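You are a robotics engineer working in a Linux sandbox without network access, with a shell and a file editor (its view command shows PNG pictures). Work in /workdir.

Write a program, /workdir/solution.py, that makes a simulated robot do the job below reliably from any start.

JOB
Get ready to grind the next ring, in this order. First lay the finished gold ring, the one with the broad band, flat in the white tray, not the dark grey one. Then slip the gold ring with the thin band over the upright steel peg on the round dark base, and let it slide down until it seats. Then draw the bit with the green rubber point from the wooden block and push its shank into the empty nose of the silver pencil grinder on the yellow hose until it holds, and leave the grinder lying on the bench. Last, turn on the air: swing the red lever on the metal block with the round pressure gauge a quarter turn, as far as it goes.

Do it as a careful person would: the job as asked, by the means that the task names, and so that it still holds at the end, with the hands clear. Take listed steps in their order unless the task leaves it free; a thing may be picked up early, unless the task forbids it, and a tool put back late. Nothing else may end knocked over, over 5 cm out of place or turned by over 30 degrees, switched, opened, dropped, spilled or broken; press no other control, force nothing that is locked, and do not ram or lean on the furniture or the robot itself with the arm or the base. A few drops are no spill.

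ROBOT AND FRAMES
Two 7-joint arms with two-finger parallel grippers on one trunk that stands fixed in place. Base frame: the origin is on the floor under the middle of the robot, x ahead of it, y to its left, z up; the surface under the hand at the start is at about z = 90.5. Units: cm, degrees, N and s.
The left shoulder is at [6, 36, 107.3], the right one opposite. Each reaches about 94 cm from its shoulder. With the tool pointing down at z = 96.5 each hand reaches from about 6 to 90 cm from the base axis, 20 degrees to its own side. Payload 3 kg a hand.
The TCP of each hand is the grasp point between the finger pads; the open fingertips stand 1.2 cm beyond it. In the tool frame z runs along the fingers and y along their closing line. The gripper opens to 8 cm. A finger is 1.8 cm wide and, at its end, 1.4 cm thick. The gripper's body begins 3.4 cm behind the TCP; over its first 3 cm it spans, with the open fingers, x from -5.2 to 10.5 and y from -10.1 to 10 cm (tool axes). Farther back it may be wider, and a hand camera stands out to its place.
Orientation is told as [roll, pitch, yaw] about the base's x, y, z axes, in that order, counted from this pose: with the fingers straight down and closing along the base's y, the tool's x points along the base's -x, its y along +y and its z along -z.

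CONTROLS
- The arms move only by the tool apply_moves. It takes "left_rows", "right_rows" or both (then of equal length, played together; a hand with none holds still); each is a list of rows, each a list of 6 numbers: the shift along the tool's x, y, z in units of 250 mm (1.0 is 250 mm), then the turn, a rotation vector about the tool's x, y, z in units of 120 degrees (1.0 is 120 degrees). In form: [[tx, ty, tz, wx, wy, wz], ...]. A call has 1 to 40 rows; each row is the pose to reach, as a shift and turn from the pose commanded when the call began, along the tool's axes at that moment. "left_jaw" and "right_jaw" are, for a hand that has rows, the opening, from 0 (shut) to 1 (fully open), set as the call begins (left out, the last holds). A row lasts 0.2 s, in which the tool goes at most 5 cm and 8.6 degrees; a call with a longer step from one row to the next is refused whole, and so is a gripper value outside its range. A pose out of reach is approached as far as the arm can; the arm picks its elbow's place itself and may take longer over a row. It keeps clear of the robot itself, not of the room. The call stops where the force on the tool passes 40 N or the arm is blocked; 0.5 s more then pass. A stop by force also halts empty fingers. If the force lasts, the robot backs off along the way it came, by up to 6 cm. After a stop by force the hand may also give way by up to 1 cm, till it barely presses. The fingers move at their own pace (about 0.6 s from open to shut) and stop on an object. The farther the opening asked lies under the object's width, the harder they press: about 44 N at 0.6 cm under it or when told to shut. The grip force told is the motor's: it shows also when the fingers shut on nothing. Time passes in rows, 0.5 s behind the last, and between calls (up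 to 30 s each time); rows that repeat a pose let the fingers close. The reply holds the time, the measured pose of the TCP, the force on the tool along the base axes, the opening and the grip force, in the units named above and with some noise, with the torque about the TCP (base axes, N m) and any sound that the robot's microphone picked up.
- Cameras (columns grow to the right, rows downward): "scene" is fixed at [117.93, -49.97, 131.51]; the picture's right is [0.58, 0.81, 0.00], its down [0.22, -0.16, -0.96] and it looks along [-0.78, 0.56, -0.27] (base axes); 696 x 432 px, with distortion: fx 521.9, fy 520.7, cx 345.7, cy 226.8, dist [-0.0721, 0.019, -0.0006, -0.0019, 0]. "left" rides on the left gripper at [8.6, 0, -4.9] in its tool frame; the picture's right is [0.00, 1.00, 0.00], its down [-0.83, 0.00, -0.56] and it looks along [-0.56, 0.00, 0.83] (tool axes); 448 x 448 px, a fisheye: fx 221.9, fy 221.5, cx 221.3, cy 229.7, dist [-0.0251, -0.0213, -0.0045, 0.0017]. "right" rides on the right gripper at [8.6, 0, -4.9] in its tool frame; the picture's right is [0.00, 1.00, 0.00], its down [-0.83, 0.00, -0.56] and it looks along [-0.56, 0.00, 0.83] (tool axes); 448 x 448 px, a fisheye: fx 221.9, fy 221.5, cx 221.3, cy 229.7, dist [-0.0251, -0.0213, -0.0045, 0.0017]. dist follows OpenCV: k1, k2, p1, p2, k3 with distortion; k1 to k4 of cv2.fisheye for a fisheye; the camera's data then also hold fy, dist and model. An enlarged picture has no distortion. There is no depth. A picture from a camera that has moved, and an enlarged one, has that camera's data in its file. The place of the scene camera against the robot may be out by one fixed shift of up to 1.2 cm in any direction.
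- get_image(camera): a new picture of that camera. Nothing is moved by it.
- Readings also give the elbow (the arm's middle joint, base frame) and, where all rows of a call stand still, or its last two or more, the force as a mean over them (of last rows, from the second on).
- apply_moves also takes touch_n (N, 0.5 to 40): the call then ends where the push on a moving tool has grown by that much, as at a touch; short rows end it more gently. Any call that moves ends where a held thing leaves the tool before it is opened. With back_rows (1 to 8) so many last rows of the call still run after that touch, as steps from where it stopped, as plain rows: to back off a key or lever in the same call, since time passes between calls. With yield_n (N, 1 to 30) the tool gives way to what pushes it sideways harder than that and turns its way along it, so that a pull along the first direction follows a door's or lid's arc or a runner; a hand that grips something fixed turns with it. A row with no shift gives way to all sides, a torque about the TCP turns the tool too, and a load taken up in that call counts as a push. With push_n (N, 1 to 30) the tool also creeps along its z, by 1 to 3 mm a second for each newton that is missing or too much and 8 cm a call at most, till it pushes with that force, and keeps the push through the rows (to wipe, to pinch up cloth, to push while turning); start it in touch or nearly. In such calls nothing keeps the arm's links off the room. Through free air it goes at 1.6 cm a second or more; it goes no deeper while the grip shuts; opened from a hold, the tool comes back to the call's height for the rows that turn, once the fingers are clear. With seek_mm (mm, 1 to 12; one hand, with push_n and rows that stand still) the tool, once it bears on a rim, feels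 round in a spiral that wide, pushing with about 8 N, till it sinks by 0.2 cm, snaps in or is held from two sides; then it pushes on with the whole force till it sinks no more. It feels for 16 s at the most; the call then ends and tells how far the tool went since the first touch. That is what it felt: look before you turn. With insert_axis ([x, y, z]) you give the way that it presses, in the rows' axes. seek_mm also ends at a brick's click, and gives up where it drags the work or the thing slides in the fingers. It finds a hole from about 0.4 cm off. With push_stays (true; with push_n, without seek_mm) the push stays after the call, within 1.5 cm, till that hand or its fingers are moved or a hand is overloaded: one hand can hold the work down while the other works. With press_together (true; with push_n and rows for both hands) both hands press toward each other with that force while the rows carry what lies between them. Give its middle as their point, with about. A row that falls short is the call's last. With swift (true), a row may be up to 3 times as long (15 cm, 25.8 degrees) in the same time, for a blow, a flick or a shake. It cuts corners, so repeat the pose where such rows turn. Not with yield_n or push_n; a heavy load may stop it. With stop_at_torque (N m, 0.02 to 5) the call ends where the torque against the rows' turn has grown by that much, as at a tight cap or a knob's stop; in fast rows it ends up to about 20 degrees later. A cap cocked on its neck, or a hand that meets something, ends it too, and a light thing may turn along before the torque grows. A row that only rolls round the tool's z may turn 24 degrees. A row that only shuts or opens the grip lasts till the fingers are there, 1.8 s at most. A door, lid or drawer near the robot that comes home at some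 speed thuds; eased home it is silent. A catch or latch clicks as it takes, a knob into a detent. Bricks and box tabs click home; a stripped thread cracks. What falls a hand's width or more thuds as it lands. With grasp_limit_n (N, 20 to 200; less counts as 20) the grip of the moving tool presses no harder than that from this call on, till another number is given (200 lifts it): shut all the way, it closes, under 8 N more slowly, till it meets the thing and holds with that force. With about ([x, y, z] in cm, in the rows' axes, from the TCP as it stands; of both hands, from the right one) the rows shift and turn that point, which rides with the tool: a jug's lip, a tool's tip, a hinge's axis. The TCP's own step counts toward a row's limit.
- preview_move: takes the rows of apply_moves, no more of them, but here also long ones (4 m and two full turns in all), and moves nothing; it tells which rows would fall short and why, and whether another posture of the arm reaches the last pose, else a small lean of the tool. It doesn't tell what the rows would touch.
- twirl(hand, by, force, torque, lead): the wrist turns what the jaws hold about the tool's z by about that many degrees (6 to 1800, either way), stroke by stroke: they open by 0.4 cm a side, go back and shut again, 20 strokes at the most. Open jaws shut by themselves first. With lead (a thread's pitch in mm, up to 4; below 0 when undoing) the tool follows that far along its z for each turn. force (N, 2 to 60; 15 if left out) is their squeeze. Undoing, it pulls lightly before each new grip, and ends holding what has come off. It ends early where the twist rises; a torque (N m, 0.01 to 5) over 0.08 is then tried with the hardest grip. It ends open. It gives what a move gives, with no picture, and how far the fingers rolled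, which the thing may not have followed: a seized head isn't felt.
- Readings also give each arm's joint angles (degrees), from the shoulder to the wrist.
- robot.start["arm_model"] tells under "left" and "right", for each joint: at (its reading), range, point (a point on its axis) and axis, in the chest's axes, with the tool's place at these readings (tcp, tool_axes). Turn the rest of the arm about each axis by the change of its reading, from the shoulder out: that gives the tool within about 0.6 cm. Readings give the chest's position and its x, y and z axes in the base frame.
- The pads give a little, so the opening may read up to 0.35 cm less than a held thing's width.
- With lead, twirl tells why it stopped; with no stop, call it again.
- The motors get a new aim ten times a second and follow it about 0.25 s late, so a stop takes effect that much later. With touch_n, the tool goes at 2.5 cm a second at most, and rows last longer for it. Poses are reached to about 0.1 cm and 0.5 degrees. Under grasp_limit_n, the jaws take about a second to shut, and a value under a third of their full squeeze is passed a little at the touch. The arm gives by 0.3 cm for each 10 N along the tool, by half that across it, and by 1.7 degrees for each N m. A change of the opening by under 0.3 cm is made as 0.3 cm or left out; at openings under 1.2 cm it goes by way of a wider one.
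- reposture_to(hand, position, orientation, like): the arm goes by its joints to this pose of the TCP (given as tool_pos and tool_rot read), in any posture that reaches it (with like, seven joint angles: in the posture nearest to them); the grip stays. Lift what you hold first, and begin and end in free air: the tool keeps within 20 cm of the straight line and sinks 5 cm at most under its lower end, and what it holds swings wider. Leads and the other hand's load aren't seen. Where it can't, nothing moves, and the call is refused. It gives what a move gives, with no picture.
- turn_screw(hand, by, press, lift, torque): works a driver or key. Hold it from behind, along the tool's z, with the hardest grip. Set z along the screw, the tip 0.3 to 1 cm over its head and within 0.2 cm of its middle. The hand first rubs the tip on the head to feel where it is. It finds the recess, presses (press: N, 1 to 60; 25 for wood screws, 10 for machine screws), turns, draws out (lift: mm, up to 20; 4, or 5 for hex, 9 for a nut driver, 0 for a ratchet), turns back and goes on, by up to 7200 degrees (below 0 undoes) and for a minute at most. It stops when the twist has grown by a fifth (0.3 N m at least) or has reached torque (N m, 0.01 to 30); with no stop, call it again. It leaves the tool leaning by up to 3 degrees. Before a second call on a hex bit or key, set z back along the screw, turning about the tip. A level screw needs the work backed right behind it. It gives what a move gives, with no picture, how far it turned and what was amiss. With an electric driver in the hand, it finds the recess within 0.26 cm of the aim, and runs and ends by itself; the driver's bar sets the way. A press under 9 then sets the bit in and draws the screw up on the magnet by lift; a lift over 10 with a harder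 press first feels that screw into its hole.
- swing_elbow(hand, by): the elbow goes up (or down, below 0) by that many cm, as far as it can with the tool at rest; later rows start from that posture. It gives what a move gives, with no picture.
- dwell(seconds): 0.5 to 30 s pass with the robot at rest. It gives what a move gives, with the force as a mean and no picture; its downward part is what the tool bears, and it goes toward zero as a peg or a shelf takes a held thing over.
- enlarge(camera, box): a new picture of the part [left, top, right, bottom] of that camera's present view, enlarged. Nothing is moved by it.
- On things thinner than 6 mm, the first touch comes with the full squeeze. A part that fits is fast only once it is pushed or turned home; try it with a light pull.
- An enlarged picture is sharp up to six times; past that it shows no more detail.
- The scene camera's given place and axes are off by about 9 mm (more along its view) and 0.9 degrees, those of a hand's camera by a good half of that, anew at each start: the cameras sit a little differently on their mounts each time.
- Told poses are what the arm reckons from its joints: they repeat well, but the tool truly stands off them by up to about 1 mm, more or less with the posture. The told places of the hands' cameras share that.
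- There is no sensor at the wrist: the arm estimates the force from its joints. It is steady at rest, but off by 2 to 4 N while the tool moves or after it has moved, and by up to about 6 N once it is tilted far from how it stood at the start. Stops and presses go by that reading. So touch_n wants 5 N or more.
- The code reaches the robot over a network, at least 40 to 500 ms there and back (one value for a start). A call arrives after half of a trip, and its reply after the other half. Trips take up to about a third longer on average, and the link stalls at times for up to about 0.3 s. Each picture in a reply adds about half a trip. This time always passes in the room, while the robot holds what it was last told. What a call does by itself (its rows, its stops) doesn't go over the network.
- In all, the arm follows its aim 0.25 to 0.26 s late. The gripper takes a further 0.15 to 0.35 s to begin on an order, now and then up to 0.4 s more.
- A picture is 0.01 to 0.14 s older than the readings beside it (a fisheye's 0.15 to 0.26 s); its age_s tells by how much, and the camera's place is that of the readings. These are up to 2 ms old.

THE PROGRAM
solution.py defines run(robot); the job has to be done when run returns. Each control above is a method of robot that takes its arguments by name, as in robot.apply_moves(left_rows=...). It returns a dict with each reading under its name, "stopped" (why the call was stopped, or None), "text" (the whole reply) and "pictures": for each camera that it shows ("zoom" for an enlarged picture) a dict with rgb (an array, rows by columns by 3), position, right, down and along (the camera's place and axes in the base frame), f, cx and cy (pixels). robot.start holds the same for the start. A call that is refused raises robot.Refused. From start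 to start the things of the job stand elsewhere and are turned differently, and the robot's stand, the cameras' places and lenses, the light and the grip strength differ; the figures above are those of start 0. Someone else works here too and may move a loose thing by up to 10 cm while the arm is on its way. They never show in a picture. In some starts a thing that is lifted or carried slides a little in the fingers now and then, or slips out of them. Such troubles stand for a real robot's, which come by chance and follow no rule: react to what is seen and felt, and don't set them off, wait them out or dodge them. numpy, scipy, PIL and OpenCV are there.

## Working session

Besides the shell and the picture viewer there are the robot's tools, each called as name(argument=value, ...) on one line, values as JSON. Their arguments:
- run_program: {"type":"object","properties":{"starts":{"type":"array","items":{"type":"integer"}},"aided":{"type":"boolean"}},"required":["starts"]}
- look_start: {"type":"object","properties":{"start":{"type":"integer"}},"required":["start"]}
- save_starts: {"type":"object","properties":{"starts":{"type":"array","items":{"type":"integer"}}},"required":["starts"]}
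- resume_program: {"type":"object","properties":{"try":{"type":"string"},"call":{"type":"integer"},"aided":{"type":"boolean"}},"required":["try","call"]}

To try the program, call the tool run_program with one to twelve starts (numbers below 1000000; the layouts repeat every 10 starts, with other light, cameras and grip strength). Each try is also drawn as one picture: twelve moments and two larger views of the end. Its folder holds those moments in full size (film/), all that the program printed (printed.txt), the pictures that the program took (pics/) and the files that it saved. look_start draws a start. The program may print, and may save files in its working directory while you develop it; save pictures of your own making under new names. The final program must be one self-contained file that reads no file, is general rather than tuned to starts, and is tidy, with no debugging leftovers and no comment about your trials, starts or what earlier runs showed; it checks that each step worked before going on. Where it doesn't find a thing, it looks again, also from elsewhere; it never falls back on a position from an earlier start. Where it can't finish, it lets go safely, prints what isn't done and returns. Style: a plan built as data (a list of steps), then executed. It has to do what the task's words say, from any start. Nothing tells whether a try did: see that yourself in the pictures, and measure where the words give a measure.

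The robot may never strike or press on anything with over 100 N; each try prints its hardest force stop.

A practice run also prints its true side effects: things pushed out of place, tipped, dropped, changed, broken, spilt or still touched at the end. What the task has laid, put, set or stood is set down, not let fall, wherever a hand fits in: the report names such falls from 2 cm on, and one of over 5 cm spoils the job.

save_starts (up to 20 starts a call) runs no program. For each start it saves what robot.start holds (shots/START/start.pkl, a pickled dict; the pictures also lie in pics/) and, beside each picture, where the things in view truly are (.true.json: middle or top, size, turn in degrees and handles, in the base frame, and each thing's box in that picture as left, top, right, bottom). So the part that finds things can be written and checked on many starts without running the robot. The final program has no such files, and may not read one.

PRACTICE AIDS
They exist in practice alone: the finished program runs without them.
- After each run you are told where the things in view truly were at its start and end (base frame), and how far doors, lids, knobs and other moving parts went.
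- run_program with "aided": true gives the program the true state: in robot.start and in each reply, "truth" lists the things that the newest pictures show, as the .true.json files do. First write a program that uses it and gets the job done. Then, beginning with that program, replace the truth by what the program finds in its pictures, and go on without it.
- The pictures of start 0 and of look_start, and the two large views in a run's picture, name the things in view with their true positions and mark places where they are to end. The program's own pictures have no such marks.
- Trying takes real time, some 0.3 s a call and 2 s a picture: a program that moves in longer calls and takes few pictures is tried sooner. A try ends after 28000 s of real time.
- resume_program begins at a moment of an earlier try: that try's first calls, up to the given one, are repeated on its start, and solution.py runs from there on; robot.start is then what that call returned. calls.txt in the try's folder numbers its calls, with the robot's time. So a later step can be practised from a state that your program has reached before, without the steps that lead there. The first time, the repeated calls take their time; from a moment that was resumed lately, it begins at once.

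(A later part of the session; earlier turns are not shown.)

run_program(starts=[0,1,2,3,7,8], aided=true)

```text
start 0: the program ran to its end; ended at 68 s after 49 calls; force stops 0; side effects: none; picture: runs/004_start0/film.png
truly, at the start (base frame, cm): broad cast ring middle [56.2, 8.3, 90.8], turned -55.0 degrees; white ring tray top [50.7, 46.3, 90.8], turned 179.0 degrees; rough ring middle [60.1, 21.9, 90.7], turned -97.0 degrees; steel ring peg top [48.2, -7.0, 94.4], turned 179.0 degrees; pencil air grinder middle [62.5, -5.2, 91.5], turned 79.0 degrees; red air cock middle [69.0, -28.8, 96.7], turned to 0.0 degrees (shut 0.0, open 90.0); steel ring peg middle [48.2, -7.0, 94.7], turned 179.0 degrees; knurled throttle collar middle [60.2, -5.1, 91.4], turned to 0.0 degrees (shut 0.0, open 90.0); wooden ring stick middle [66.8, 31.0, 91.6], turned 94.0 degrees; yellow grinder hose middle [71.6, -17.0, 91.9]; cotton polishing mop middle [71.0, -45.6, 102.0], turned to 0.0 degrees (shut 0.0, open 360.0); red rouge bar middle [75.0, 24.0, 91.6], turned 100.0 degrees
truly, at the end (base frame, cm): broad cast ring middle [56.2, 8.3, 90.8], turned -55.0 degrees; white ring tray top [50.7, 46.3, 90.8], turned 179.0 degrees; rough ring middle [60.1, 21.9, 90.7], turned -97.0 degrees; steel ring peg top [48.2, -7.0, 94.4], turned 179.0 degrees; pencil air grinder middle [62.5, -5.2, 91.5], turned 79.0 degrees; red air cock middle [69.0, -28.8, 96.7], turned to 0.0 degrees (shut 0.0, open 90.0); steel ring peg middle [48.2, -7.0, 94.7], turned 179.0 degrees; white ring tray middle [50.7, 46.3, 91.3], turned 179.0 degrees; wooden ring stick middle [66.8, 31.0, 91.6], turned 94.0 degrees; knurled throttle collar middle [60.2, -5.1, 91.4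], turned to 0.0 degrees (shut 0.0, open 90.0); yellow grinder hose middle [71.6, -17.0, 91.9]; cotton polishing mop middle [71.0, -45.6, 102.0], turned to 0.0 degrees (shut 0.0, open 360.0); red rouge bar middle [75.0, 24.0, 91.6], turned 100.0 degrees; yellow polishing cloth middle [75.2, 45.2, 90.6], its own corners [[84.0, 36.8, 90.6], [83.6, 53.5, 90.7], [66.9, 53.3, 90.8], [67.2, 36.7, 90.6]], 100% lying open; blow gun trigger middle [67.2, 3.7, 91.4], turned to -0.0 degrees (shut 0.0, open 14.0); blue blow gun middle [69.6, 6.5, 91.4], turned 90.0 degrees
truly, parts that move: red air cock turns from 0 (shut) to 90 (open) degrees: 0 at the start, 0 to 0 on the way, 0 at the end; knurled throttle collar turns from 0 (shut) to 90 (open) degrees: 0 at the start, 0 to 0 on the way, 0 at the end; cotton polishing mop turns from 0 (shut) to 360 (open) degrees: 0 at the start, 0 to 0 on the way, 0 at the end; vice jaw slides from 0 (shut) to 80 (open) mm: -0 at the start, -0 to -0 on the way, -0 at the end; vice screw bar turns from 0 (shut) to 200 (open) degrees: -0 at the start, -0 to -0 on the way, -0 at the end; blow gun trigger turns from 0 (shut) to 14 (open) degrees: -0 at the start, -0 to -0 on the way, -0 at the end
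right [45, -30, 120] [45.01, -30.06, 119.99] [0.0, 0.0, -0.1] [5.9, -29.9, 2.2, 129.3, 1.1, 80.6, 7.7]
left [48, 42, 108] [47.97, 41.98, 108.02] [0.0, 0.0, 0.0] [-2.4, -22.0, -5.3, 140.3, -2.2, 61.6, -6.3]
left [48, 22, 108] [48.05, 22.0, 107.97] [0.0, 0.0, 0.0] [7.4, -18.7, 10.4, 137.1, 3.7, 61.3, 15.4]
left [48, 2, 108] [48.0, 2.07, 108.01] [0.0, 0.0, 0.0] [15.0, -1.8, 23.8, 119.2, 0.8, 62.5, 38.4]
left [52, 15, 107] [52.0, 14.93, 107.0] [0.0, -0.1, -70.1] [11.3, -7.1, 12.9, 126.8, 2.0, 60.1, -47.0]
left [52, 25, 107] [51.98, 25.07, 107.01] [-0.1, -0.1, 70.0] [-3.8, -13.2, 16.4, 132.9, 4.2, 59.8, 80.0]
left [52, 20, 106] [51.99, 20.0, 106.01] [0.1, 21.9, 0.4] [1.9, 3.0, 15.0, 114.0, 5.6, 84.1, 15.8]
left [56, 20, 106] [55.98, 19.94, 106.0] [0.1, -21.8, -0.2] [1.1, -11.8, 17.5, 140.1, -6.7, 30.7, 23.9]
left [52, 15, 106] [52.01, 15.01, 106.0] [-22.0, 0.0, -0.3] [10.0, -9.4, 8.7, 133.4, 28.6, 52.2, 1.4]
left [52, 25, 106] [52.0, 25.05, 105.97] [21.8, 0.0, 0.3] [4.2, -7.9, 15.9, 129.0, -19.8, 67.7, 29.1]
left [68, 15, 108] [67.99, 14.96, 108.01] [0.1, 0.0, -0.2] [4.7, 19.1, 16.4, 92.3, -5.8, 69.4, 22.1]
move left [ 50  35 115] -> [49.94, 34.96, 114.95] [0.0, -0.2, -0.1] F [-3.0, 2.1, 1.5] w 0.0 None t 35.6
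right [50, -10, 108] [49.95, -9.96, 107.96] [0.0, 0.0, 0.0] [12.5, -6.9, 17.6, 124.9, 2.4, 61.7, 28.9]
right [60, -12, 108] [60.04, -12.07, 108.0] [0.0, 0.0, -0.1] [9.7, 7.3, 14.8, 108.3, -2.1, 64.7, 25.4]
right [52, -15, 107] [52.0, -15.03, 107.02] [0.2, 0.1, -59.9] [9.6, -7.3, 14.4, 126.9, 2.2, 60.0, 82.7]
right [52, -5, 107] [51.97, -4.95, 106.98] [0.0, 0.2, 70.1] [17.4, 1.5, 16.8, 116.9, -0.6, 61.9, -35.6]
right [52, -10, 106] [52.03, -9.98, 105.99] [-0.2, 22.0, -0.2] [15.3, 9.5, 11.4, 105.9, 7.8, 84.6, 24.9]
right [56, -10, 106] [55.94, -10.01, 106.05] [0.4, -21.8, 0.1] [16.0, -4.6, 12.8, 131.8, -16.1, 34.3, 40.6]
right [52, -15, 106] [52.03, -15.01, 105.95] [-22.0, -0.2, -0.2] [16.6, 0.0, 14.5, 119.5, -19.6, 73.2, 39.2]
right [52, -5, 106] [52.09, -5.01, 106.01] [21.9, 0.2, -0.1] [17.2, -2.6, 12.3, 126.6, 26.8, 48.1, 13.0]
move right [ 50 -20 115] -> [49.94, -20.04, 114.99] [0.3, -0.2, 0.1] F [1.2, -0.7, -2.2] w 0.0 None t 65.2

start 1: the program ran to its end; ended at 57 s after 49 calls; force stops 0; side effects: none; picture: runs/004_start1/film.png
truly, at the start (base frame, cm): broad cast ring middle [33.7, 30.2, 90.8], turned 93.0 degrees; white ring tray top [41.9, 50.5, 90.8], turned -162.0 degrees; rough ring middle [42.9, 15.4, 90.7], turned -112.0 degrees; steel ring peg top [38.4, 5.8, 94.4], turned -19.0 degrees; pencil air grinder middle [57.5, -0.2, 91.5], turned 80.0 degrees; red air cock middle [64.0, -23.7, 96.7], turned to 0.0 degrees (shut 0.0, open 90.0); wooden ring stick middle [61.8, 36.0, 91.6], turned 94.0 degrees; red rouge bar middle [70.0, 29.0, 91.6], turned 100.0 degrees; white felt bob middle [76.0, 20.0, 93.5], turned 90.0 degrees; yellow polishing cloth middle [70.2, 50.3, 90.6], its own corners [[79.0, 41.8, 90.6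], [78.6, 58.6, 90.7], [61.9, 58.4, 90.8], [62.2, 41.7, 90.6]], 100% lying open; knurled throttle collar middle [55.2, -0.1, 91.4], turned to 0.0 degrees (shut 0.0, open 90.0); steel ring peg middle [38.4, 5.8, 94.7], turned -19.0 degrees; white ring tray middle [41.9, 50.5, 91.3], turned -162.0 degrees; press lever middle [86.6, 69.0, 115.8], turned to -0.0 degrees (shut 0.0, open 110.0); green rubber point middle [76.1, 14.1, 93.6], turned 90.0 degrees; yellow grinder hose middle [66.3, -11.8, 91.8]
truly, at the end (base frame, cm): broad cast ring middle [33.7, 30.2, 90.8], turned 93.0 degrees; white ring tray top [41.9, 50.5, 90.8], turned -162.0 degrees; rough ring middle [42.9, 15.4, 90.7], turned -112.0 degrees; steel ring peg top [38.4, 5.8, 94.4], turned -19.0 degrees; pencil air grinder middle [57.5, -0.2, 91.5], turned 80.0 degrees; red air cock middle [64.0, -23.7, 96.7], turned to 0.0 degrees (shut 0.0, open 90.0); wooden ring stick middle [61.8, 36.0, 91.6], turned 94.0 degrees; cotton polishing mop middle [66.0, -40.5, 102.0], turned to 0.0 degrees (shut 0.0, open 360.0); yellow grinder hose middle [66.3, -11.8, 91.8]; white ring tray middle [41.9, 50.5, 91.3], turned -162.0 degrees; red rouge bar middle [70.0, 29.0, 91.6], turned 100.0 degrees; knurled throttle collar middle [55.2, -0.1, 91.4], turned to 0.0 degrees (shut 0.0, open 90.0); yellow polishing cloth middle [70.2, 50.3, 90.6], its own corners [[79.0, 41.8, 90.6], [78.6, 58.6, 90.7], [61.9, 58.4, 90.8], [62.2, 41.7, 90.6]], 100% lying open; white felt bob middle [76.0, 20.0, 93.5], turned 90.0 degrees; steel ring peg middle [38.4, 5.8, 94.7], turned -19.0 degrees; blow gun trigger middle [62.2, 8.7, 91.4], turned to -0.0 degrees (shut 0.0, open 14.0)
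truly, parts that move: red air cock turns from 0 (shut) to 90 (open) degrees: 0 at the start, 0 to 0 on the way, 0 at the end; knurled throttle collar turns from 0 (shut) to 90 (open) degrees: 0 at the start, 0 to 0 on the way, 0 at the end; press lever turns from 0 (shut) to 110 (open) degrees: -0 at the start, -0 to -0 on the way, -0 at the end; cotton polishing mop turns from 0 (shut) to 360 (open) degrees: 0 at the start, 0 to 0 on the way, 0 at the end; vice jaw slides from 0 (shut) to 80 (open) mm: -0 at the start, -0 to -0 on the way, -0 at the end; vice screw bar turns from 0 (shut) to 200 (open) degrees: -0 at the start, -0 to -0 on the way, -0 at the end; blow gun trigger turns from 0 (shut) to 14 (open) degrees: -0 at the start, -0 to -0 on the way, -0 at the end
right [45, -30, 120] [45.0, -29.99, 120.01] [0.0, 0.1, 0.1] [17.8, -30.1, -7.1, 129.2, -3.6, 80.8, 12.1]
left [48, 42, 108] [48.04, 41.99, 108.02] [0.0, 0.0, 0.0] [-3.4, -21.7, -4.4, 140.1, -1.9, 61.7, -6.5]
left [48, 22, 108] [47.96, 21.94, 107.99] [0.0, 0.0, 0.0] [6.5, -18.9, 11.3, 137.1, 4.1, 61.5, 15.2]
left [48, 2, 108] [47.96, 2.09, 107.94] [0.1, 0.0, 0.1] [14.0, -1.9, 24.7, 119.3, 0.9, 62.5, 38.4]
left [52, 15, 107] [52.04, 14.98, 107.02] [-0.1, -0.3, -70.1] [10.4, -7.2, 13.6, 126.8, 2.3, 60.1, -47.3]
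left [52, 25, 107] [52.05, 24.99, 107.06] [0.2, -0.1, 69.8] [-4.6, -13.1, 17.2, 132.6, 4.2, 60.2, 80.0]
left [52, 20, 106] [52.06, 20.01, 105.97] [0.3, 21.9, 0.1] [1.3, 3.2, 15.7, 113.9, 5.3, 84.1, 15.7]
left [56, 20, 106] [55.91, 20.0, 105.98] [-0.4, -22.2, 0.5] [0.5, -12.1, 18.0, 140.6, -6.2, 29.9, 24.1]
left [52, 15, 106] [51.98, 14.99, 106.04] [-21.8, -0.1, -0.2] [9.6, -9.5, 9.2, 133.4, 28.4, 52.2, 1.7]
left [52, 25, 106] [52.04, 25.05, 106.03] [21.9, 0.2, -0.2] [3.8, -8.0, 16.3, 128.9, -19.8, 67.8, 28.6]
left [68, 15, 108] [68.01, 14.99, 107.97] [0.2, 0.1, 0.3] [4.4, 19.3, 16.8, 92.1, -6.0, 69.6, 22.7]
move left [ 50  35 115] -> [49.94, 35.08, 114.88] [-0.1, 0.1, 0.1] F [1.5, 0.8, -0.2] w 0.0 None t 30.5
right [50, -10, 108] [50.01, -10.02, 108.02] [0.1, 0.0, 0.0] [24.5, -6.6, 5.9, 124.9, 0.8, 61.6, 30.0]
right [60, -12, 108] [60.05, -12.06, 107.99] [0.1, 0.0, 0.0] [21.0, 7.0, 3.0, 108.3, -0.3, 64.6, 24.1]
right [52, -15, 107] [51.97, -14.99, 107.01] [0.0, -0.4, -60.2] [20.9, -7.0, 3.7, 126.9, 0.0, 60.1, 84.7]
right [52, -5, 107] [51.99, -4.97, 106.97] [0.0, 0.0, 70.2] [27.4, 1.4, 6.6, 117.1, -0.2, 61.6, -36.0]
right [52, -10, 106] [51.96, -10.03, 106.09] [0.0, 21.9, -0.1] [24.2, 9.0, 1.8, 106.2, 9.2, 84.7, 23.7]
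right [56, -10, 106] [56.03, -9.96, 105.97] [0.3, -22.0, 0.0] [25.1, -4.3, 3.7, 131.6, -17.8, 34.4, 42.0]
right [52, -15, 106] [52.01, -15.0, 106.03] [-21.9, 0.3, -0.2] [25.7, 0.1, 5.4, 119.1, -19.2, 73.8, 38.8]
right [52, -5, 106] [51.94, -5.01, 105.93] [21.8, -0.2, 0.1] [26.2, -2.8, 3.6, 127.2, 26.2, 47.3, 13.1]
move right [ 50 -20 115] -> [50.05, -19.93, 115.01] [0.2, -0.3, 0.2] F [-0.2, 2.5, -1.5] w 0.0 None t 55.2

start 2: the program ran to its end; ended at 58 s after 49 calls; force stops 0; side effects: none; picture: runs/004_start2/film.png
truly, at the start (base frame, cm): broad cast ring middle [57.4, 31.3, 90.8], turned 157.0 degrees; white ring tray top [53.0, 48.7, 90.8], turned -6.0 degrees; rough ring middle [52.5, 29.1, 90.7], turned 154.0 degrees; steel ring peg top [46.7, 4.6, 94.4], turned 23.0 degrees; pencil air grinder middle [67.5, -5.2, 91.5], turned 80.0 degrees; red air cock middle [74.0, -28.8, 96.7], turned to 0.0 degrees (shut 0.0, open 90.0); cotton polishing mop middle [76.0, -45.6, 102.0], turned to 0.0 degrees (shut 0.0, open 360.0); yellow grinder hose middle [76.2, -16.8, 91.8]; knurled throttle collar middle [65.2, -5.1, 91.4], turned to 0.0 degrees (shut 0.0, open 90.0); wooden ring stick middle [71.8, 31.0, 91.6], turned 94.0 degrees; steel ring peg middle [46.7, 4.6, 94.7], turned 23.0 degrees
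truly, at the end (base frame, cm): broad cast ring middle [57.4, 31.3, 90.8], turned 157.0 degrees; white ring tray top [53.0, 48.7, 90.8], turned -6.0 degrees; rough ring middle [52.5, 29.1, 90.7], turned 154.0 degrees; steel ring peg top [46.7, 4.6, 94.4], turned 23.0 degrees; pencil air grinder middle [67.5, -5.2, 91.5], turned 80.0 degrees; red air cock middle [74.0, -28.8, 96.7], turned to 0.0 degrees (shut 0.0, open 90.0); white ring tray middle [53.0, 48.7, 91.3], turned -6.0 degrees; knurled throttle collar middle [65.2, -5.1, 91.4], turned to 0.0 degrees (shut 0.0, open 90.0); wooden ring stick middle [71.8, 31.0, 91.6], turned 94.0 degrees; steel ring peg middle [46.7, 4.6, 94.7], turned 23.0 degrees; yellow grinder hose middle [76.2, -16.8, 91.8]; cotton polishing mop middle [76.0, -45.6, 102.0], turned to 0.0 degrees (shut 0.0, open 360.0); red rouge bar middle [80.0, 24.0, 91.6], turned 100.0 degrees; blow gun trigger middle [72.2, 3.7, 91.4], turned to -0.0 degrees (shut 0.0, open 14.0); yellow polishing cloth middle [80.2, 45.2, 90.6], its own corners [[89.0, 36.8, 90.6], [88.6, 53.5, 90.7], [71.9, 53.3, 90.8], [72.2, 36.7, 90.6]], 100% lying open; blue blow gun middle [74.6, 6.5, 91.4], turned 90.0 degrees
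truly, parts that move: red air cock turns from 0 (shut) to 90 (open) degrees: 0 at the start, 0 to 0 on the way, 0 at the end; cotton polishing mop turns from 0 (shut) to 360 (open) degrees: 0 at the start, 0 to 0 on the way, 0 at the end; knurled throttle collar turns from 0 (shut) to 90 (open) degrees: 0 at the start, 0 to 0 on the way, 0 at the end; vice jaw slides from 0 (shut) to 80 (open) mm: -0 at the start, -0 to -0 on the way, -0 at the end; vice screw bar turns from 0 (shut) to 200 (open) degrees: -0 at the start, -0 to -0 on the way, -0 at the end; blow gun trigger turns from 0 (shut) to 14 (open) degrees: -0 at the start, -0 to -0 on the way, -0 at the end
right [45, -30, 120] [45.02, -30.05, 119.96] [0.0, 0.0, 0.0] [5.8, -29.9, 2.3, 129.3, 1.2, 80.6, 7.6]
left [48, 42, 108] [47.94, 42.09, 108.0] [0.0, 0.0, -0.1] [0.2, -22.1, -7.8, 140.3, -3.3, 61.7, -5.6]
left [48, 22, 108] [48.14, 21.91, 107.99] [0.0, 0.0, -0.1] [9.9, -18.3, 8.0, 136.8, 2.9, 61.4, 16.0]
left [48, 2, 108] [48.04, 2.06, 107.94] [0.0, 0.0, 0.4] [17.5, -1.7, 21.3, 119.1, 0.7, 62.4, 38.8]
left [52, 15, 107] [52.07, 15.04, 107.04] [-0.1, -0.2, -70.0] [13.5, -7.1, 10.6, 126.7, 1.8, 60.1, -46.9]
left [52, 25, 107] [51.99, 24.96, 107.05] [0.2, -0.1, 69.9] [-1.5, -12.9, 14.4, 132.6, 3.5, 60.1, 80.6]
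left [52, 20, 106] [52.03, 20.01, 106.01] [0.0, 22.0, -0.2] [4.0, 3.1, 12.9, 113.9, 5.6, 84.2, 15.3]
left [56, 20, 106] [55.96, 20.0, 106.01] [0.2, -22.3, 0.3] [3.0, -11.9, 15.6, 140.4, -8.2, 30.1, 25.6]
left [52, 15, 106] [52.02, 15.0, 106.01] [-22.0, 0.1, -0.3] [12.2, -9.3, 6.6, 133.4, 28.2, 52.2, 1.7]
left [52, 25, 106] [51.97, 25.03, 105.99] [21.7, 0.2, -0.1] [6.3, -7.9, 13.8, 129.0, -19.9, 67.8, 28.8]
left [68, 15, 108] [68.06, 15.03, 108.03] [0.4, -0.4, 0.0] [6.5, 18.9, 14.3, 92.5, -5.4, 69.1, 22.0]
move left [ 50  35 115] -> [49.92, 34.95, 114.96] [0.2, -0.4, 0.2] F [1.0, -1.4, -0.3] w 0.0 None t 31.1
right [50, -10, 108] [49.95, -9.97, 108.01] [0.0, 0.0, 0.0] [12.4, -6.9, 17.7, 124.9, 2.4, 61.8, 28.8]
right [60, -12, 108] [60.09, -12.04, 107.98] [0.0, 0.0, 0.0] [9.7, 7.4, 14.9, 108.2, -2.1, 64.7, 25.3]
right [52, -15, 107] [51.95, -14.99, 106.99] [0.1, -0.1, -60.0] [9.6, -7.3, 14.6, 127.0, 2.0, 60.0, 83.1]
right [52, -5, 107] [52.0, -4.95, 107.06] [0.2, -0.1, 70.1] [17.3, 1.4, 16.7, 117.0, -0.2, 61.8, -36.0]
right [52, -10, 106] [51.97, -10.06, 106.02] [-0.1, 22.2, -0.1] [15.2, 9.5, 11.4, 106.0, 7.9, 84.8, 24.7]
right [56, -10, 106] [55.97, -9.98, 106.01] [0.0, -22.1, 0.0] [15.9, -4.5, 13.0, 131.7, -17.0, 34.3, 41.6]
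right [52, -15, 106] [52.03, -14.96, 105.97] [-21.8, 0.1, -0.1] [16.6, 0.1, 14.5, 119.3, -19.4, 73.4, 38.8]
right [52, -5, 106] [51.96, -5.03, 105.98] [21.7, -0.4, 0.0] [17.4, -2.9, 12.3, 127.2, 26.5, 47.3, 12.9]
move right [ 50 -20 115] -> [50.09, -20.03, 114.97] [0.0, 0.1, 0.1] F [2.0, -0.8, 0.2] w 0.0 None t 56.2

start 3: the program ran to its end; ended at 65 s after 49 calls; force stops 0; side effects: none; picture: runs/004_start3/film.png
truly, at the start (base frame, cm): broad cast ring middle [43.7, 10.6, 90.8], turned -29.0 degrees; white ring tray top [43.1, 42.1, 90.8], turned 48.0 degrees; rough ring middle [52.9, 9.2, 90.7], turned -98.0 degrees; steel ring peg top [55.0, 22.5, 94.4], turned -154.0 degrees; pencil air grinder middle [62.5, -0.2, 91.5], turned 80.0 degrees; red air cock middle [69.0, -23.8, 96.7], turned to 0.0 degrees (shut 0.0, open 90.0); steel ring peg middle [55.0, 22.5, 94.7], turned -154.0 degrees; white ring tray middle [43.1, 42.1, 91.3], turned 48.0 degrees; wooden ring stick middle [66.8, 36.0, 91.6], turned 94.0 degrees; cotton polishing mop middle [71.0, -40.6, 102.0], turned to 0.0 degrees (shut 0.0, open 360.0); red rouge bar middle [75.0, 29.0, 91.6], turned 100.0 degrees; yellow grinder hose middle [71.2, -11.8, 91.8]; blow gun trigger middle [67.2, 8.7, 91.4], turned to -0.0 degrees (shut 0.0, open 14.0); knurled throttle collar middle [60.2, -0.1, 91.4], turned to 0.0 degrees (shut 0.0, open 90.0); blue blow gun middle [69.6, 11.5, 91.4], turned 90.0 degrees
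truly, at the end (base frame, cm): broad cast ring middle [43.7, 10.6, 90.8], turned -29.0 degrees; white ring tray top [43.1, 42.1, 90.8], turned 48.0 degrees; rough ring middle [52.9, 9.2, 90.7], turned -98.0 degrees; steel ring peg top [55.0, 22.5, 94.4], turned -154.0 degrees; pencil air grinder middle [62.5, -0.2, 91.5], turned 80.0 degrees; red air cock middle [69.0, -23.8, 96.7], turned to 0.0 degrees (shut 0.0, open 90.0); white ring tray middle [43.1, 42.1, 91.3], turned 48.0 degrees; steel ring peg middle [55.0, 22.5, 94.7], turned -154.0 degrees; wooden ring stick middle [66.8, 36.0, 91.6], turned 94.0 degrees; cotton polishing mop middle [71.0, -40.6, 102.0], turned to 0.0 degrees (shut 0.0, open 360.0); knurled throttle collar middle [60.2, -0.1, 91.4], turned to 0.0 degrees (shut 0.0, open 90.0); yellow grinder hose middle [71.2, -11.8, 91.8]; red rouge bar middle [75.0, 29.0, 91.6], turned 100.0 degrees; yellow polishing cloth middle [75.2, 50.2, 90.6], its own corners [[84.0, 41.8, 90.6], [83.6, 58.5, 90.7], [66.9, 58.3, 90.8], [67.2, 41.7, 90.6]], 100% lying open; vice jaw middle [38.2, -52.0, 97.5], slid to -0.0 (shut 0.0, open 8.0); blow gun trigger middle [67.2, 8.7, 91.4], turned to -0.0 degrees (shut 0.0, open 14.0)
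truly, parts that move: red air cock turns from 0 (shut) to 90 (open) degrees: 0 at the start, 0 to 0 on the way, 0 at the end; cotton polishing mop turns from 0 (shut) to 360 (open) degrees: 0 at the start, 0 to 0 on the way, 0 at the end; blow gun trigger turns from 0 (shut) to 14 (open) degrees: -0 at the start, -0 to -0 on the way, -0 at the end; knurled throttle collar turns from 0 (shut) to 90 (open) degrees: 0 at the start, 0 to 0 on the way, 0 at the end; vice jaw slides from 0 (shut) to 80 (open) mm: -0 at the start, -0 to -0 on the way, -0 at the end; vice screw bar turns from 0 (shut) to 200 (open) degrees: -0 at the start, -0 to -0 on the way, -0 at the end
right [45, -30, 120] [44.97, -30.0, 119.97] [0.0, 0.0, 0.0] [9.5, -29.9, -0.6, 129.3, -0.3, 80.5, 9.1]
left [48, 42, 108] [48.0, 42.0, 107.97] [0.0, 0.0, 0.0] [2.1, -22.1, -9.5, 140.2, -4.0, 61.7, -4.8]
left [48, 22, 108] [48.02, 21.97, 107.97] [0.0, 0.0, 0.1] [11.7, -18.6, 6.3, 137.1, 2.3, 61.3, 16.7]
left [48, 2, 108] [48.01, 1.99, 108.03] [0.0, 0.0, 0.1] [19.3, -1.7, 19.5, 119.1, 0.7, 62.6, 38.6]
left [52, 15, 107] [52.04, 15.02, 107.02] [-0.2, 0.0, -70.2] [15.2, -6.9, 8.9, 126.6, 1.5, 60.4, -46.8]
left [52, 25, 107] [51.99, 25.0, 107.01] [0.0, -0.2, 70.1] [-0.1, -12.9, 13.0, 132.9, 3.1, 59.8, 81.1]
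left [52, 20, 106] [51.96, 20.01, 105.99] [-0.2, 21.8, -0.2] [5.5, 2.9, 11.4, 114.2, 5.8, 83.9, 15.1]
left [56, 20, 106] [55.97, 20.0, 105.98] [-0.2, -22.0, 0.0] [4.5, -11.7, 14.0, 140.3, -7.8, 30.4, 24.8]
left [52, 15, 106] [52.06, 15.0, 106.05] [-21.7, 0.0, 0.3] [13.3, -9.4, 5.6, 133.5, 27.6, 51.8, 2.7]
left [52, 25, 106] [51.99, 24.98, 105.99] [21.7, 0.0, -0.3] [7.6, -8.0, 12.7, 129.1, -20.2, 67.5, 29.0]
left [68, 15, 108] [68.02, 15.01, 107.89] [0.2, 0.2, 0.2] [7.4, 19.1, 13.2, 92.2, -4.7, 69.5, 21.7]
move left [ 50  35 115] -> [50.02, 35.01, 114.96] [-0.1, -0.2, -0.1] F [2.1, 0.1, -1.5] w 0.0 None t 34.0
right [50, -10, 108] [49.93, -10.01, 107.98] [0.0, 0.0, 0.0] [16.1, -6.9, 14.0, 125.1, 1.9, 61.7, 29.1]
right [60, -12, 108] [60.09, -12.02, 108.05] [0.0, 0.0, 0.0] [13.2, 7.2, 11.2, 108.1, -1.5, 64.8, 25.0]
right [52, -15, 107] [51.99, -15.0, 107.01] [-0.1, -0.2, -60.0] [13.1, -7.1, 11.1, 126.8, 1.4, 60.2, 83.5]
right [52, -5, 107] [51.93, -4.98, 107.02] [0.0, -0.3, 70.0] [20.4, 1.1, 13.6, 117.4, -0.1, 61.2, -35.9]
right [52, -10, 106] [52.06, -10.0, 105.99] [-0.2, 22.0, -0.2] [18.0, 9.5, 8.5, 105.9, 8.2, 84.7, 24.5]
right [56, -10, 106] [56.0, -10.03, 106.03] [0.2, -22.0, -0.2] [18.8, -4.4, 10.1, 131.6, -17.0, 34.4, 41.7]
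right [52, -15, 106] [52.06, -14.95, 105.98] [-22.1, 0.0, 0.2] [19.5, 0.1, 11.7, 119.3, -19.7, 73.4, 38.8]
right [52, -5, 106] [51.98, -5.07, 105.98] [22.0, -0.1, 0.1] [20.1, -2.9, 9.5, 127.1, 26.8, 47.6, 12.7]
move right [ 50 -20 115] -> [49.99, -19.88, 115.04] [0.2, 0.3, 0.1] F [0.9, 1.3, -0.9] w 0.0 None t 62.4

start 7: the program ran to its end; ended at 79 s after 49 calls; force stops 0; side effects: none; picture: runs/004_start7/film.png
truly, at the start (base frame, cm): broad cast ring middle [35.0, 40.0, 90.8], turned 12.0 degrees; white ring tray top [50.0, 41.6, 90.8], turned -80.0 degrees; rough ring middle [53.2, 6.7, 90.7], turned -176.0 degrees; steel ring peg top [45.9, 25.5, 94.4], turned 102.0 degrees; pencil air grinder middle [57.5, -5.2, 91.5], turned 80.0 degrees; red air cock middle [64.0, -28.8, 96.7], turned to 0.0 degrees (shut 0.0, open 90.0); steel ring peg middle [45.9, 25.5, 94.7], turned 102.0 degrees; wooden ring stick middle [61.8, 31.0, 91.6], turned 94.0 degrees; white ring tray middle [50.0, 41.6, 91.3], turned -80.0 degrees; red rouge bar middle [70.0, 24.0, 91.6], turned 100.0 degrees; knurled throttle collar middle [55.2, -5.1, 91.4], turned to 0.0 degrees (shut 0.0, open 90.0); yellow grinder hose middle [66.2, -16.8, 91.8]
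truly, at the end (base frame, cm): broad cast ring middle [35.0, 40.0, 90.8], turned 12.0 degrees; white ring tray top [50.0, 41.6, 90.8], turned -80.0 degrees; rough ring middle [53.2, 6.7, 90.7], turned -176.0 degrees; steel ring peg top [45.9, 25.5, 94.4], turned 102.0 degrees; pencil air grinder middle [57.5, -5.2, 91.5], turned 80.0 degrees; red air cock middle [64.0, -28.8, 96.7], turned to 0.0 degrees (shut 0.0, open 90.0); white ring tray middle [50.0, 41.6, 91.3], turned -80.0 degrees; steel ring peg middle [45.9, 25.5, 94.7], turned 102.0 degrees; wooden ring stick middle [61.8, 31.0, 91.6], turned 94.0 degrees; knurled throttle collar middle [55.2, -5.1, 91.4], turned to 0.0 degrees (shut 0.0, open 90.0); yellow grinder hose middle [66.2, -16.8, 91.8]; red rouge bar middle [70.0, 24.0, 91.6], turned 100.0 degrees; cotton polishing mop middle [66.0, -45.6, 102.0], turned to 0.0 degrees (shut 0.0, open 360.0); yellow polishing cloth middle [70.2, 45.2, 90.6], its own corners [[79.0, 36.8, 90.6], [78.6, 53.5, 90.7], [61.9, 53.3, 90.8], [62.2, 36.7, 90.6]], 100% lying open; blow gun trigger middle [62.2, 3.7, 91.4], turned to -0.0 degrees (shut 0.0, open 14.0); blue blow gun hose middle [71.8, -4.8, 91.0]
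truly, parts that move: red air cock turns from 0 (shut) to 90 (open) degrees: 0 at the start, 0 to 0 on the way, 0 at the end; knurled throttle collar turns from 0 (shut) to 90 (open) degrees: 0 at the start, 0 to 0 on the way, 0 at the end; cotton polishing mop turns from 0 (shut) to 360 (open) degrees: 0 at the start, 0 to 0 on the way, 0 at the end; vice jaw slides from 0 (shut) to 80 (open) mm: -0 at the start, -0 to -0 on the way, -0 at the end; vice screw bar turns from 0 (shut) to 200 (open) degrees: -0 at the start, -0 to -0 on the way, -0 at the end; press ram slides from 0 (shut) to 42 (open) mm: 0 at the start, 0 to 0 on the way, 0 at the end; blow gun trigger turns from 0 (shut) to 14 (open) degrees: -0 at the start, -0 to -0 on the way, -0 at the end
right [45, -30, 120] [44.97, -30.01, 119.97] [0.0, 0.0, 0.0] [11.3, -29.9, -2.0, 129.3, -1.0, 80.5, 9.7]
left [48, 42, 108] [48.0, 42.05, 107.99] [0.0, 0.0, 0.0] [-2.8, -21.9, -5.1, 140.2, -2.1, 61.6, -6.4]
left [48, 22, 108] [47.98, 21.97, 108.05] [0.0, 0.0, 0.0] [7.1, -18.8, 10.7, 137.1, 3.9, 61.5, 15.3]
left [48, 2, 108] [48.03, 2.0, 107.99] [0.0, 0.0, 0.0] [14.7, -1.7, 24.1, 119.1, 0.8, 62.5, 38.4]
left [52, 15, 107] [51.98, 15.01, 106.96] [0.1, 0.0, -70.0] [11.0, -7.2, 13.2, 126.9, 1.8, 60.1, -46.8]
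left [52, 25, 107] [51.94, 25.01, 107.0] [0.0, 0.2, 69.8] [-3.9, -13.2, 16.5, 132.9, 4.6, 59.9, 79.7]
left [52, 20, 106] [52.1, 19.99, 106.02] [0.0, 22.2, 0.1] [1.8, 3.4, 15.2, 113.6, 5.5, 84.5, 15.6]
left [56, 20, 106] [55.97, 20.03, 105.98] [0.3, -22.0, -0.1] [0.9, -11.9, 17.6, 140.3, -7.2, 30.5, 24.4]
left [52, 15, 106] [52.07, 14.98, 106.05] [-21.9, -0.1, 0.0] [10.2, -9.4, 8.6, 133.4, 28.4, 52.0, 1.8]
left [52, 25, 106] [51.97, 24.98, 105.89] [21.9, 0.0, 0.2] [4.2, -7.9, 16.0, 129.0, -19.8, 67.7, 29.1]
left [68, 15, 108] [67.91, 14.97, 108.04] [0.0, 0.0, 0.0] [4.7, 19.0, 16.4, 92.4, -5.6, 69.4, 22.2]
move left [ 50  35 115] -> [50.06, 35.07, 114.89] [-0.2, -0.1, -0.1] F [0.4, 0.6, -1.1] w 0.0 None t 40.8
right [50, -10, 108] [49.97, -9.96, 108.03] [0.0, 0.0, 0.0] [18.0, -6.8, 12.3, 124.9, 1.6, 61.8, 29.3]
right [60, -12, 108] [60.06, -12.04, 108.02] [0.0, 0.0, 0.0] [14.9, 7.1, 9.4, 108.2, -1.3, 64.7, 24.8]
right [52, -15, 107] [51.95, -15.01, 106.98] [0.1, -0.1, -59.9] [14.8, -7.2, 9.5, 127.0, 1.2, 60.0, 83.6]
right [52, -5, 107] [52.03, -4.95, 106.99] [0.3, 0.1, 70.0] [21.9, 1.6, 12.1, 116.7, -0.2, 62.0, -35.9]
right [52, -10, 106] [51.99, -10.1, 105.97] [-0.1, 21.9, -0.1] [19.3, 9.1, 7.0, 106.3, 8.5, 84.5, 24.2]
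right [56, -10, 106] [55.98, -9.92, 106.1] [0.1, -22.0, 0.1] [20.1, -4.4, 8.8, 131.6, -17.3, 34.5, 41.7]
right [52, -15, 106] [52.0, -15.03, 105.9] [-21.8, -0.2, -0.3] [20.7, -0.2, 10.3, 119.7, -19.5, 72.9, 39.2]
right [52, -5, 106] [51.92, -4.98, 106.06] [21.7, -0.1, 0.2] [21.3, -2.9, 8.5, 127.0, 26.2, 47.8, 13.1]
move right [ 50 -20 115] -> [50.13, -20.01, 114.84] [0.2, 0.2, 0.0] F [-0.1, 0.2, -0.9] w 0.0 None t 75.4

start 8: the program ran to its end; ended at 73 s after 49 calls; force stops 0; side effects: none; picture: runs/004_start8/film.png
truly, at the start (base frame, cm): broad cast ring middle [46.5, 13.9, 90.8], turned 70.0 degrees; white ring tray top [48.2, 33.0, 90.8], turned -158.0 degrees; rough ring middle [49.8, 2.9, 90.7], turned 125.0 degrees; steel ring peg top [36.9, 1.9, 94.4], turned 91.0 degrees; pencil air grinder middle [57.5, -10.2, 91.5], turned 80.0 degrees; red air cock middle [64.0, -33.8, 96.7], turned to 0.0 degrees (shut 0.0, open 90.0); cotton polishing mop middle [66.0, -50.6, 102.0], turned to 0.0 degrees (shut 0.0, open 360.0); yellow grinder hose middle [66.2, -21.8, 91.8]; wooden ring stick middle [61.8, 26.0, 91.6], turned 94.0 degrees; red rouge bar middle [70.0, 19.0, 91.6], turned 100.0 degrees; white ring tray middle [48.2, 33.0, 91.3], turned -158.0 degrees; yellow polishing cloth middle [70.2, 40.2, 90.6], its own corners [[79.0, 31.8, 90.6], [78.6, 48.5, 90.7], [61.9, 48.3, 90.8], [62.2, 31.7, 90.6]], 100% lying open; knurled throttle collar middle [55.2, -10.1, 91.4], turned to 0.0 degrees (shut 0.0, open 90.0); white felt bob middle [76.0, 10.0, 93.5], turned 90.0 degrees; press lever middle [86.7, 59.0, 115.8], turned to -0.0 degrees (shut 0.0, open 110.0); press ram middle [83.0, 56.0, 104.2], slid to 0.0 (shut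 0.0, open 4.2)
truly, at the end (base frame, cm): broad cast ring middle [46.5, 13.9, 90.8], turned 70.0 degrees; white ring tray top [48.2, 33.0, 90.8], turned -158.0 degrees; rough ring middle [49.8, 2.9, 90.7], turned 125.0 degrees; steel ring peg top [36.9, 1.9, 94.4], turned 91.0 degrees; pencil air grinder middle [57.5, -10.2, 91.5], turned 80.0 degrees; red air cock middle [64.0, -33.8, 96.7], turned to 0.0 degrees (shut 0.0, open 90.0); white ring tray middle [48.2, 33.0, 91.3], turned -158.0 degrees; knurled throttle collar middle [55.2, -10.1, 91.4], turned to 0.0 degrees (shut 0.0, open 90.0); yellow grinder hose middle [66.2, -21.8, 91.8]; wooden ring stick middle [61.8, 26.0, 91.6], turned 94.0 degrees; yellow polishing cloth middle [70.2, 40.2, 90.6], its own corners [[79.0, 31.8, 90.6], [78.6, 48.5, 90.7], [61.9, 48.3, 90.8], [62.2, 31.7, 90.6]], 100% lying open; blow gun trigger middle [62.2, -1.3, 91.4], turned to -0.0 degrees (shut 0.0, open 14.0); blue blow gun middle [64.6, 1.5, 91.4], turned 90.0 degrees; blue blow gun hose middle [71.8, -9.8, 91.0]; steel ring peg middle [36.9, 1.9, 94.7], turned 91.0 degrees; red rouge bar middle [70.0, 19.0, 91.6], turned 100.0 degrees
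truly, parts that move: red air cock turns from 0 (shut) to 90 (open) degrees: 0 at the start, 0 to 0 on the way, 0 at the end; cotton polishing mop turns from 0 (shut) to 360 (open) degrees: 0 at the start, 0 to 0 on the way, 0 at the end; knurled throttle collar turns from 0 (shut) to 90 (open) degrees: 0 at the start, 0 to 0 on the way, 0 at the end; press lever turns from 0 (shut) to 110 (open) degrees: -0 at the start, -0 to -0 on the way, -0 at the end; press ram slides from 0 (shut) to 42 (open) mm: 0 at the start, 0 to 0 on the way, 0 at the end; vice jaw slides from 0 (shut) to 80 (open) mm: -0 at the start, -0 to -0 on the way, -0 at the end; bench scale tare button slides from 0 (shut) to 2 (open) mm: -0 at the start, -0 to -0 on the way, -0 at the end; blow gun trigger turns from 0 (shut) to 14 (open) degrees: -0 at the start, -0 to -0 on the way, -0 at the end
right [45, -30, 120] [44.98, -30.05, 119.97] [0.0, -0.1, 0.1] [1.1, -30.1, 6.0, 129.3, 3.0, 80.6, 5.7]
left [48, 42, 108] [47.99, 42.0, 108.0] [0.0, 0.0, 0.0] [-3.2, -22.0, -4.6, 140.3, -2.0, 61.6, -6.5]
left [48, 22, 108] [48.0, 22.0, 107.99] [0.0, 0.0, 0.0] [6.6, -18.8, 11.1, 137.2, 4.0, 61.4, 15.2]
left [48, 2, 108] [48.01, 2.02, 107.98] [0.0, 0.0, 0.0] [14.2, -1.8, 24.5, 119.1, 0.8, 62.5, 38.4]
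left [52, 15, 107] [51.96, 15.05, 107.01] [0.0, -0.1, -70.1] [10.5, -7.3, 13.5, 127.0, 2.0, 60.1, -47.1]
left [52, 25, 107] [52.02, 24.95, 107.03] [0.0, -0.1, 70.2] [-4.4, -13.2, 17.1, 132.8, 4.3, 59.8, 80.3]
left [52, 20, 106] [52.04, 20.04, 105.99] [-0.2, 22.0, -0.1] [1.3, 3.2, 15.5, 113.9, 5.6, 84.2, 15.4]
left [56, 20, 106] [55.98, 19.96, 106.0] [0.3, -22.0, -0.3] [0.7, -11.9, 18.0, 140.2, -7.0, 30.5, 24.1]
left [52, 15, 106] [52.0, 14.97, 106.04] [-21.8, 0.0, 0.1] [9.7, -9.5, 9.1, 133.5, 28.4, 52.1, 1.9]
left [52, 25, 106] [51.97, 24.99, 105.95] [21.9, 0.2, 0.0] [3.8, -7.9, 16.4, 129.0, -19.8, 67.8, 28.8]
left [68, 15, 108] [68.02, 15.06, 108.06] [-0.4, -0.1, 0.0] [4.2, 19.0, 16.7, 92.5, -5.4, 69.1, 22.0]
move left [ 50  35 115] -> [50.09, 34.87, 114.97] [-0.1, -0.1, 0.2] F [0.7, -1.1, -0.9] w 0.0 None t 38.4
right [50, -10, 108] [49.92, -10.02, 107.96] [0.0, 0.0, 0.2] [7.5, -7.2, 22.4, 125.0, 3.1, 61.7, 28.1]
right [60, -12, 108] [60.05, -12.07, 107.99] [0.0, 0.1, -0.4] [5.1, 7.5, 19.7, 108.2, -2.8, 64.9, 26.2]
right [52, -15, 107] [51.95, -14.99, 107.01] [0.1, 0.0, -59.7] [5.1, -7.5, 18.9, 126.9, 2.8, 60.1, 82.2]
right [52, -5, 107] [52.01, -5.03, 107.01] [0.2, 0.2, 69.7] [13.3, 1.5, 20.7, 116.9, -0.5, 62.0, -35.3]
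right [52, -10, 106] [52.09, -9.97, 106.01] [0.1, 21.6, 0.2] [11.7, 9.4, 15.2, 106.3, 7.3, 84.1, 25.0]
right [56, -10, 106] [55.96, -10.02, 106.01] [0.0, -21.8, -0.1] [12.4, -4.5, 16.5, 131.6, -16.3, 34.6, 41.1]
right [52, -15, 106] [52.05, -14.98, 105.96] [-22.1, 0.0, -0.1] [13.1, 0.1, 18.0, 119.3, -19.6, 73.5, 39.0]
right [52, -5, 106] [51.96, -5.06, 106.02] [22.2, 0.0, 0.1] [14.0, -3.0, 15.5, 127.1, 27.4, 47.8, 12.2]
move right [ 50 -20 115] -> [49.98, -19.97, 115.04] [0.0, -0.3, 0.2] F [0.3, 0.4, 0.0] w 0.0 None t 69.8
```

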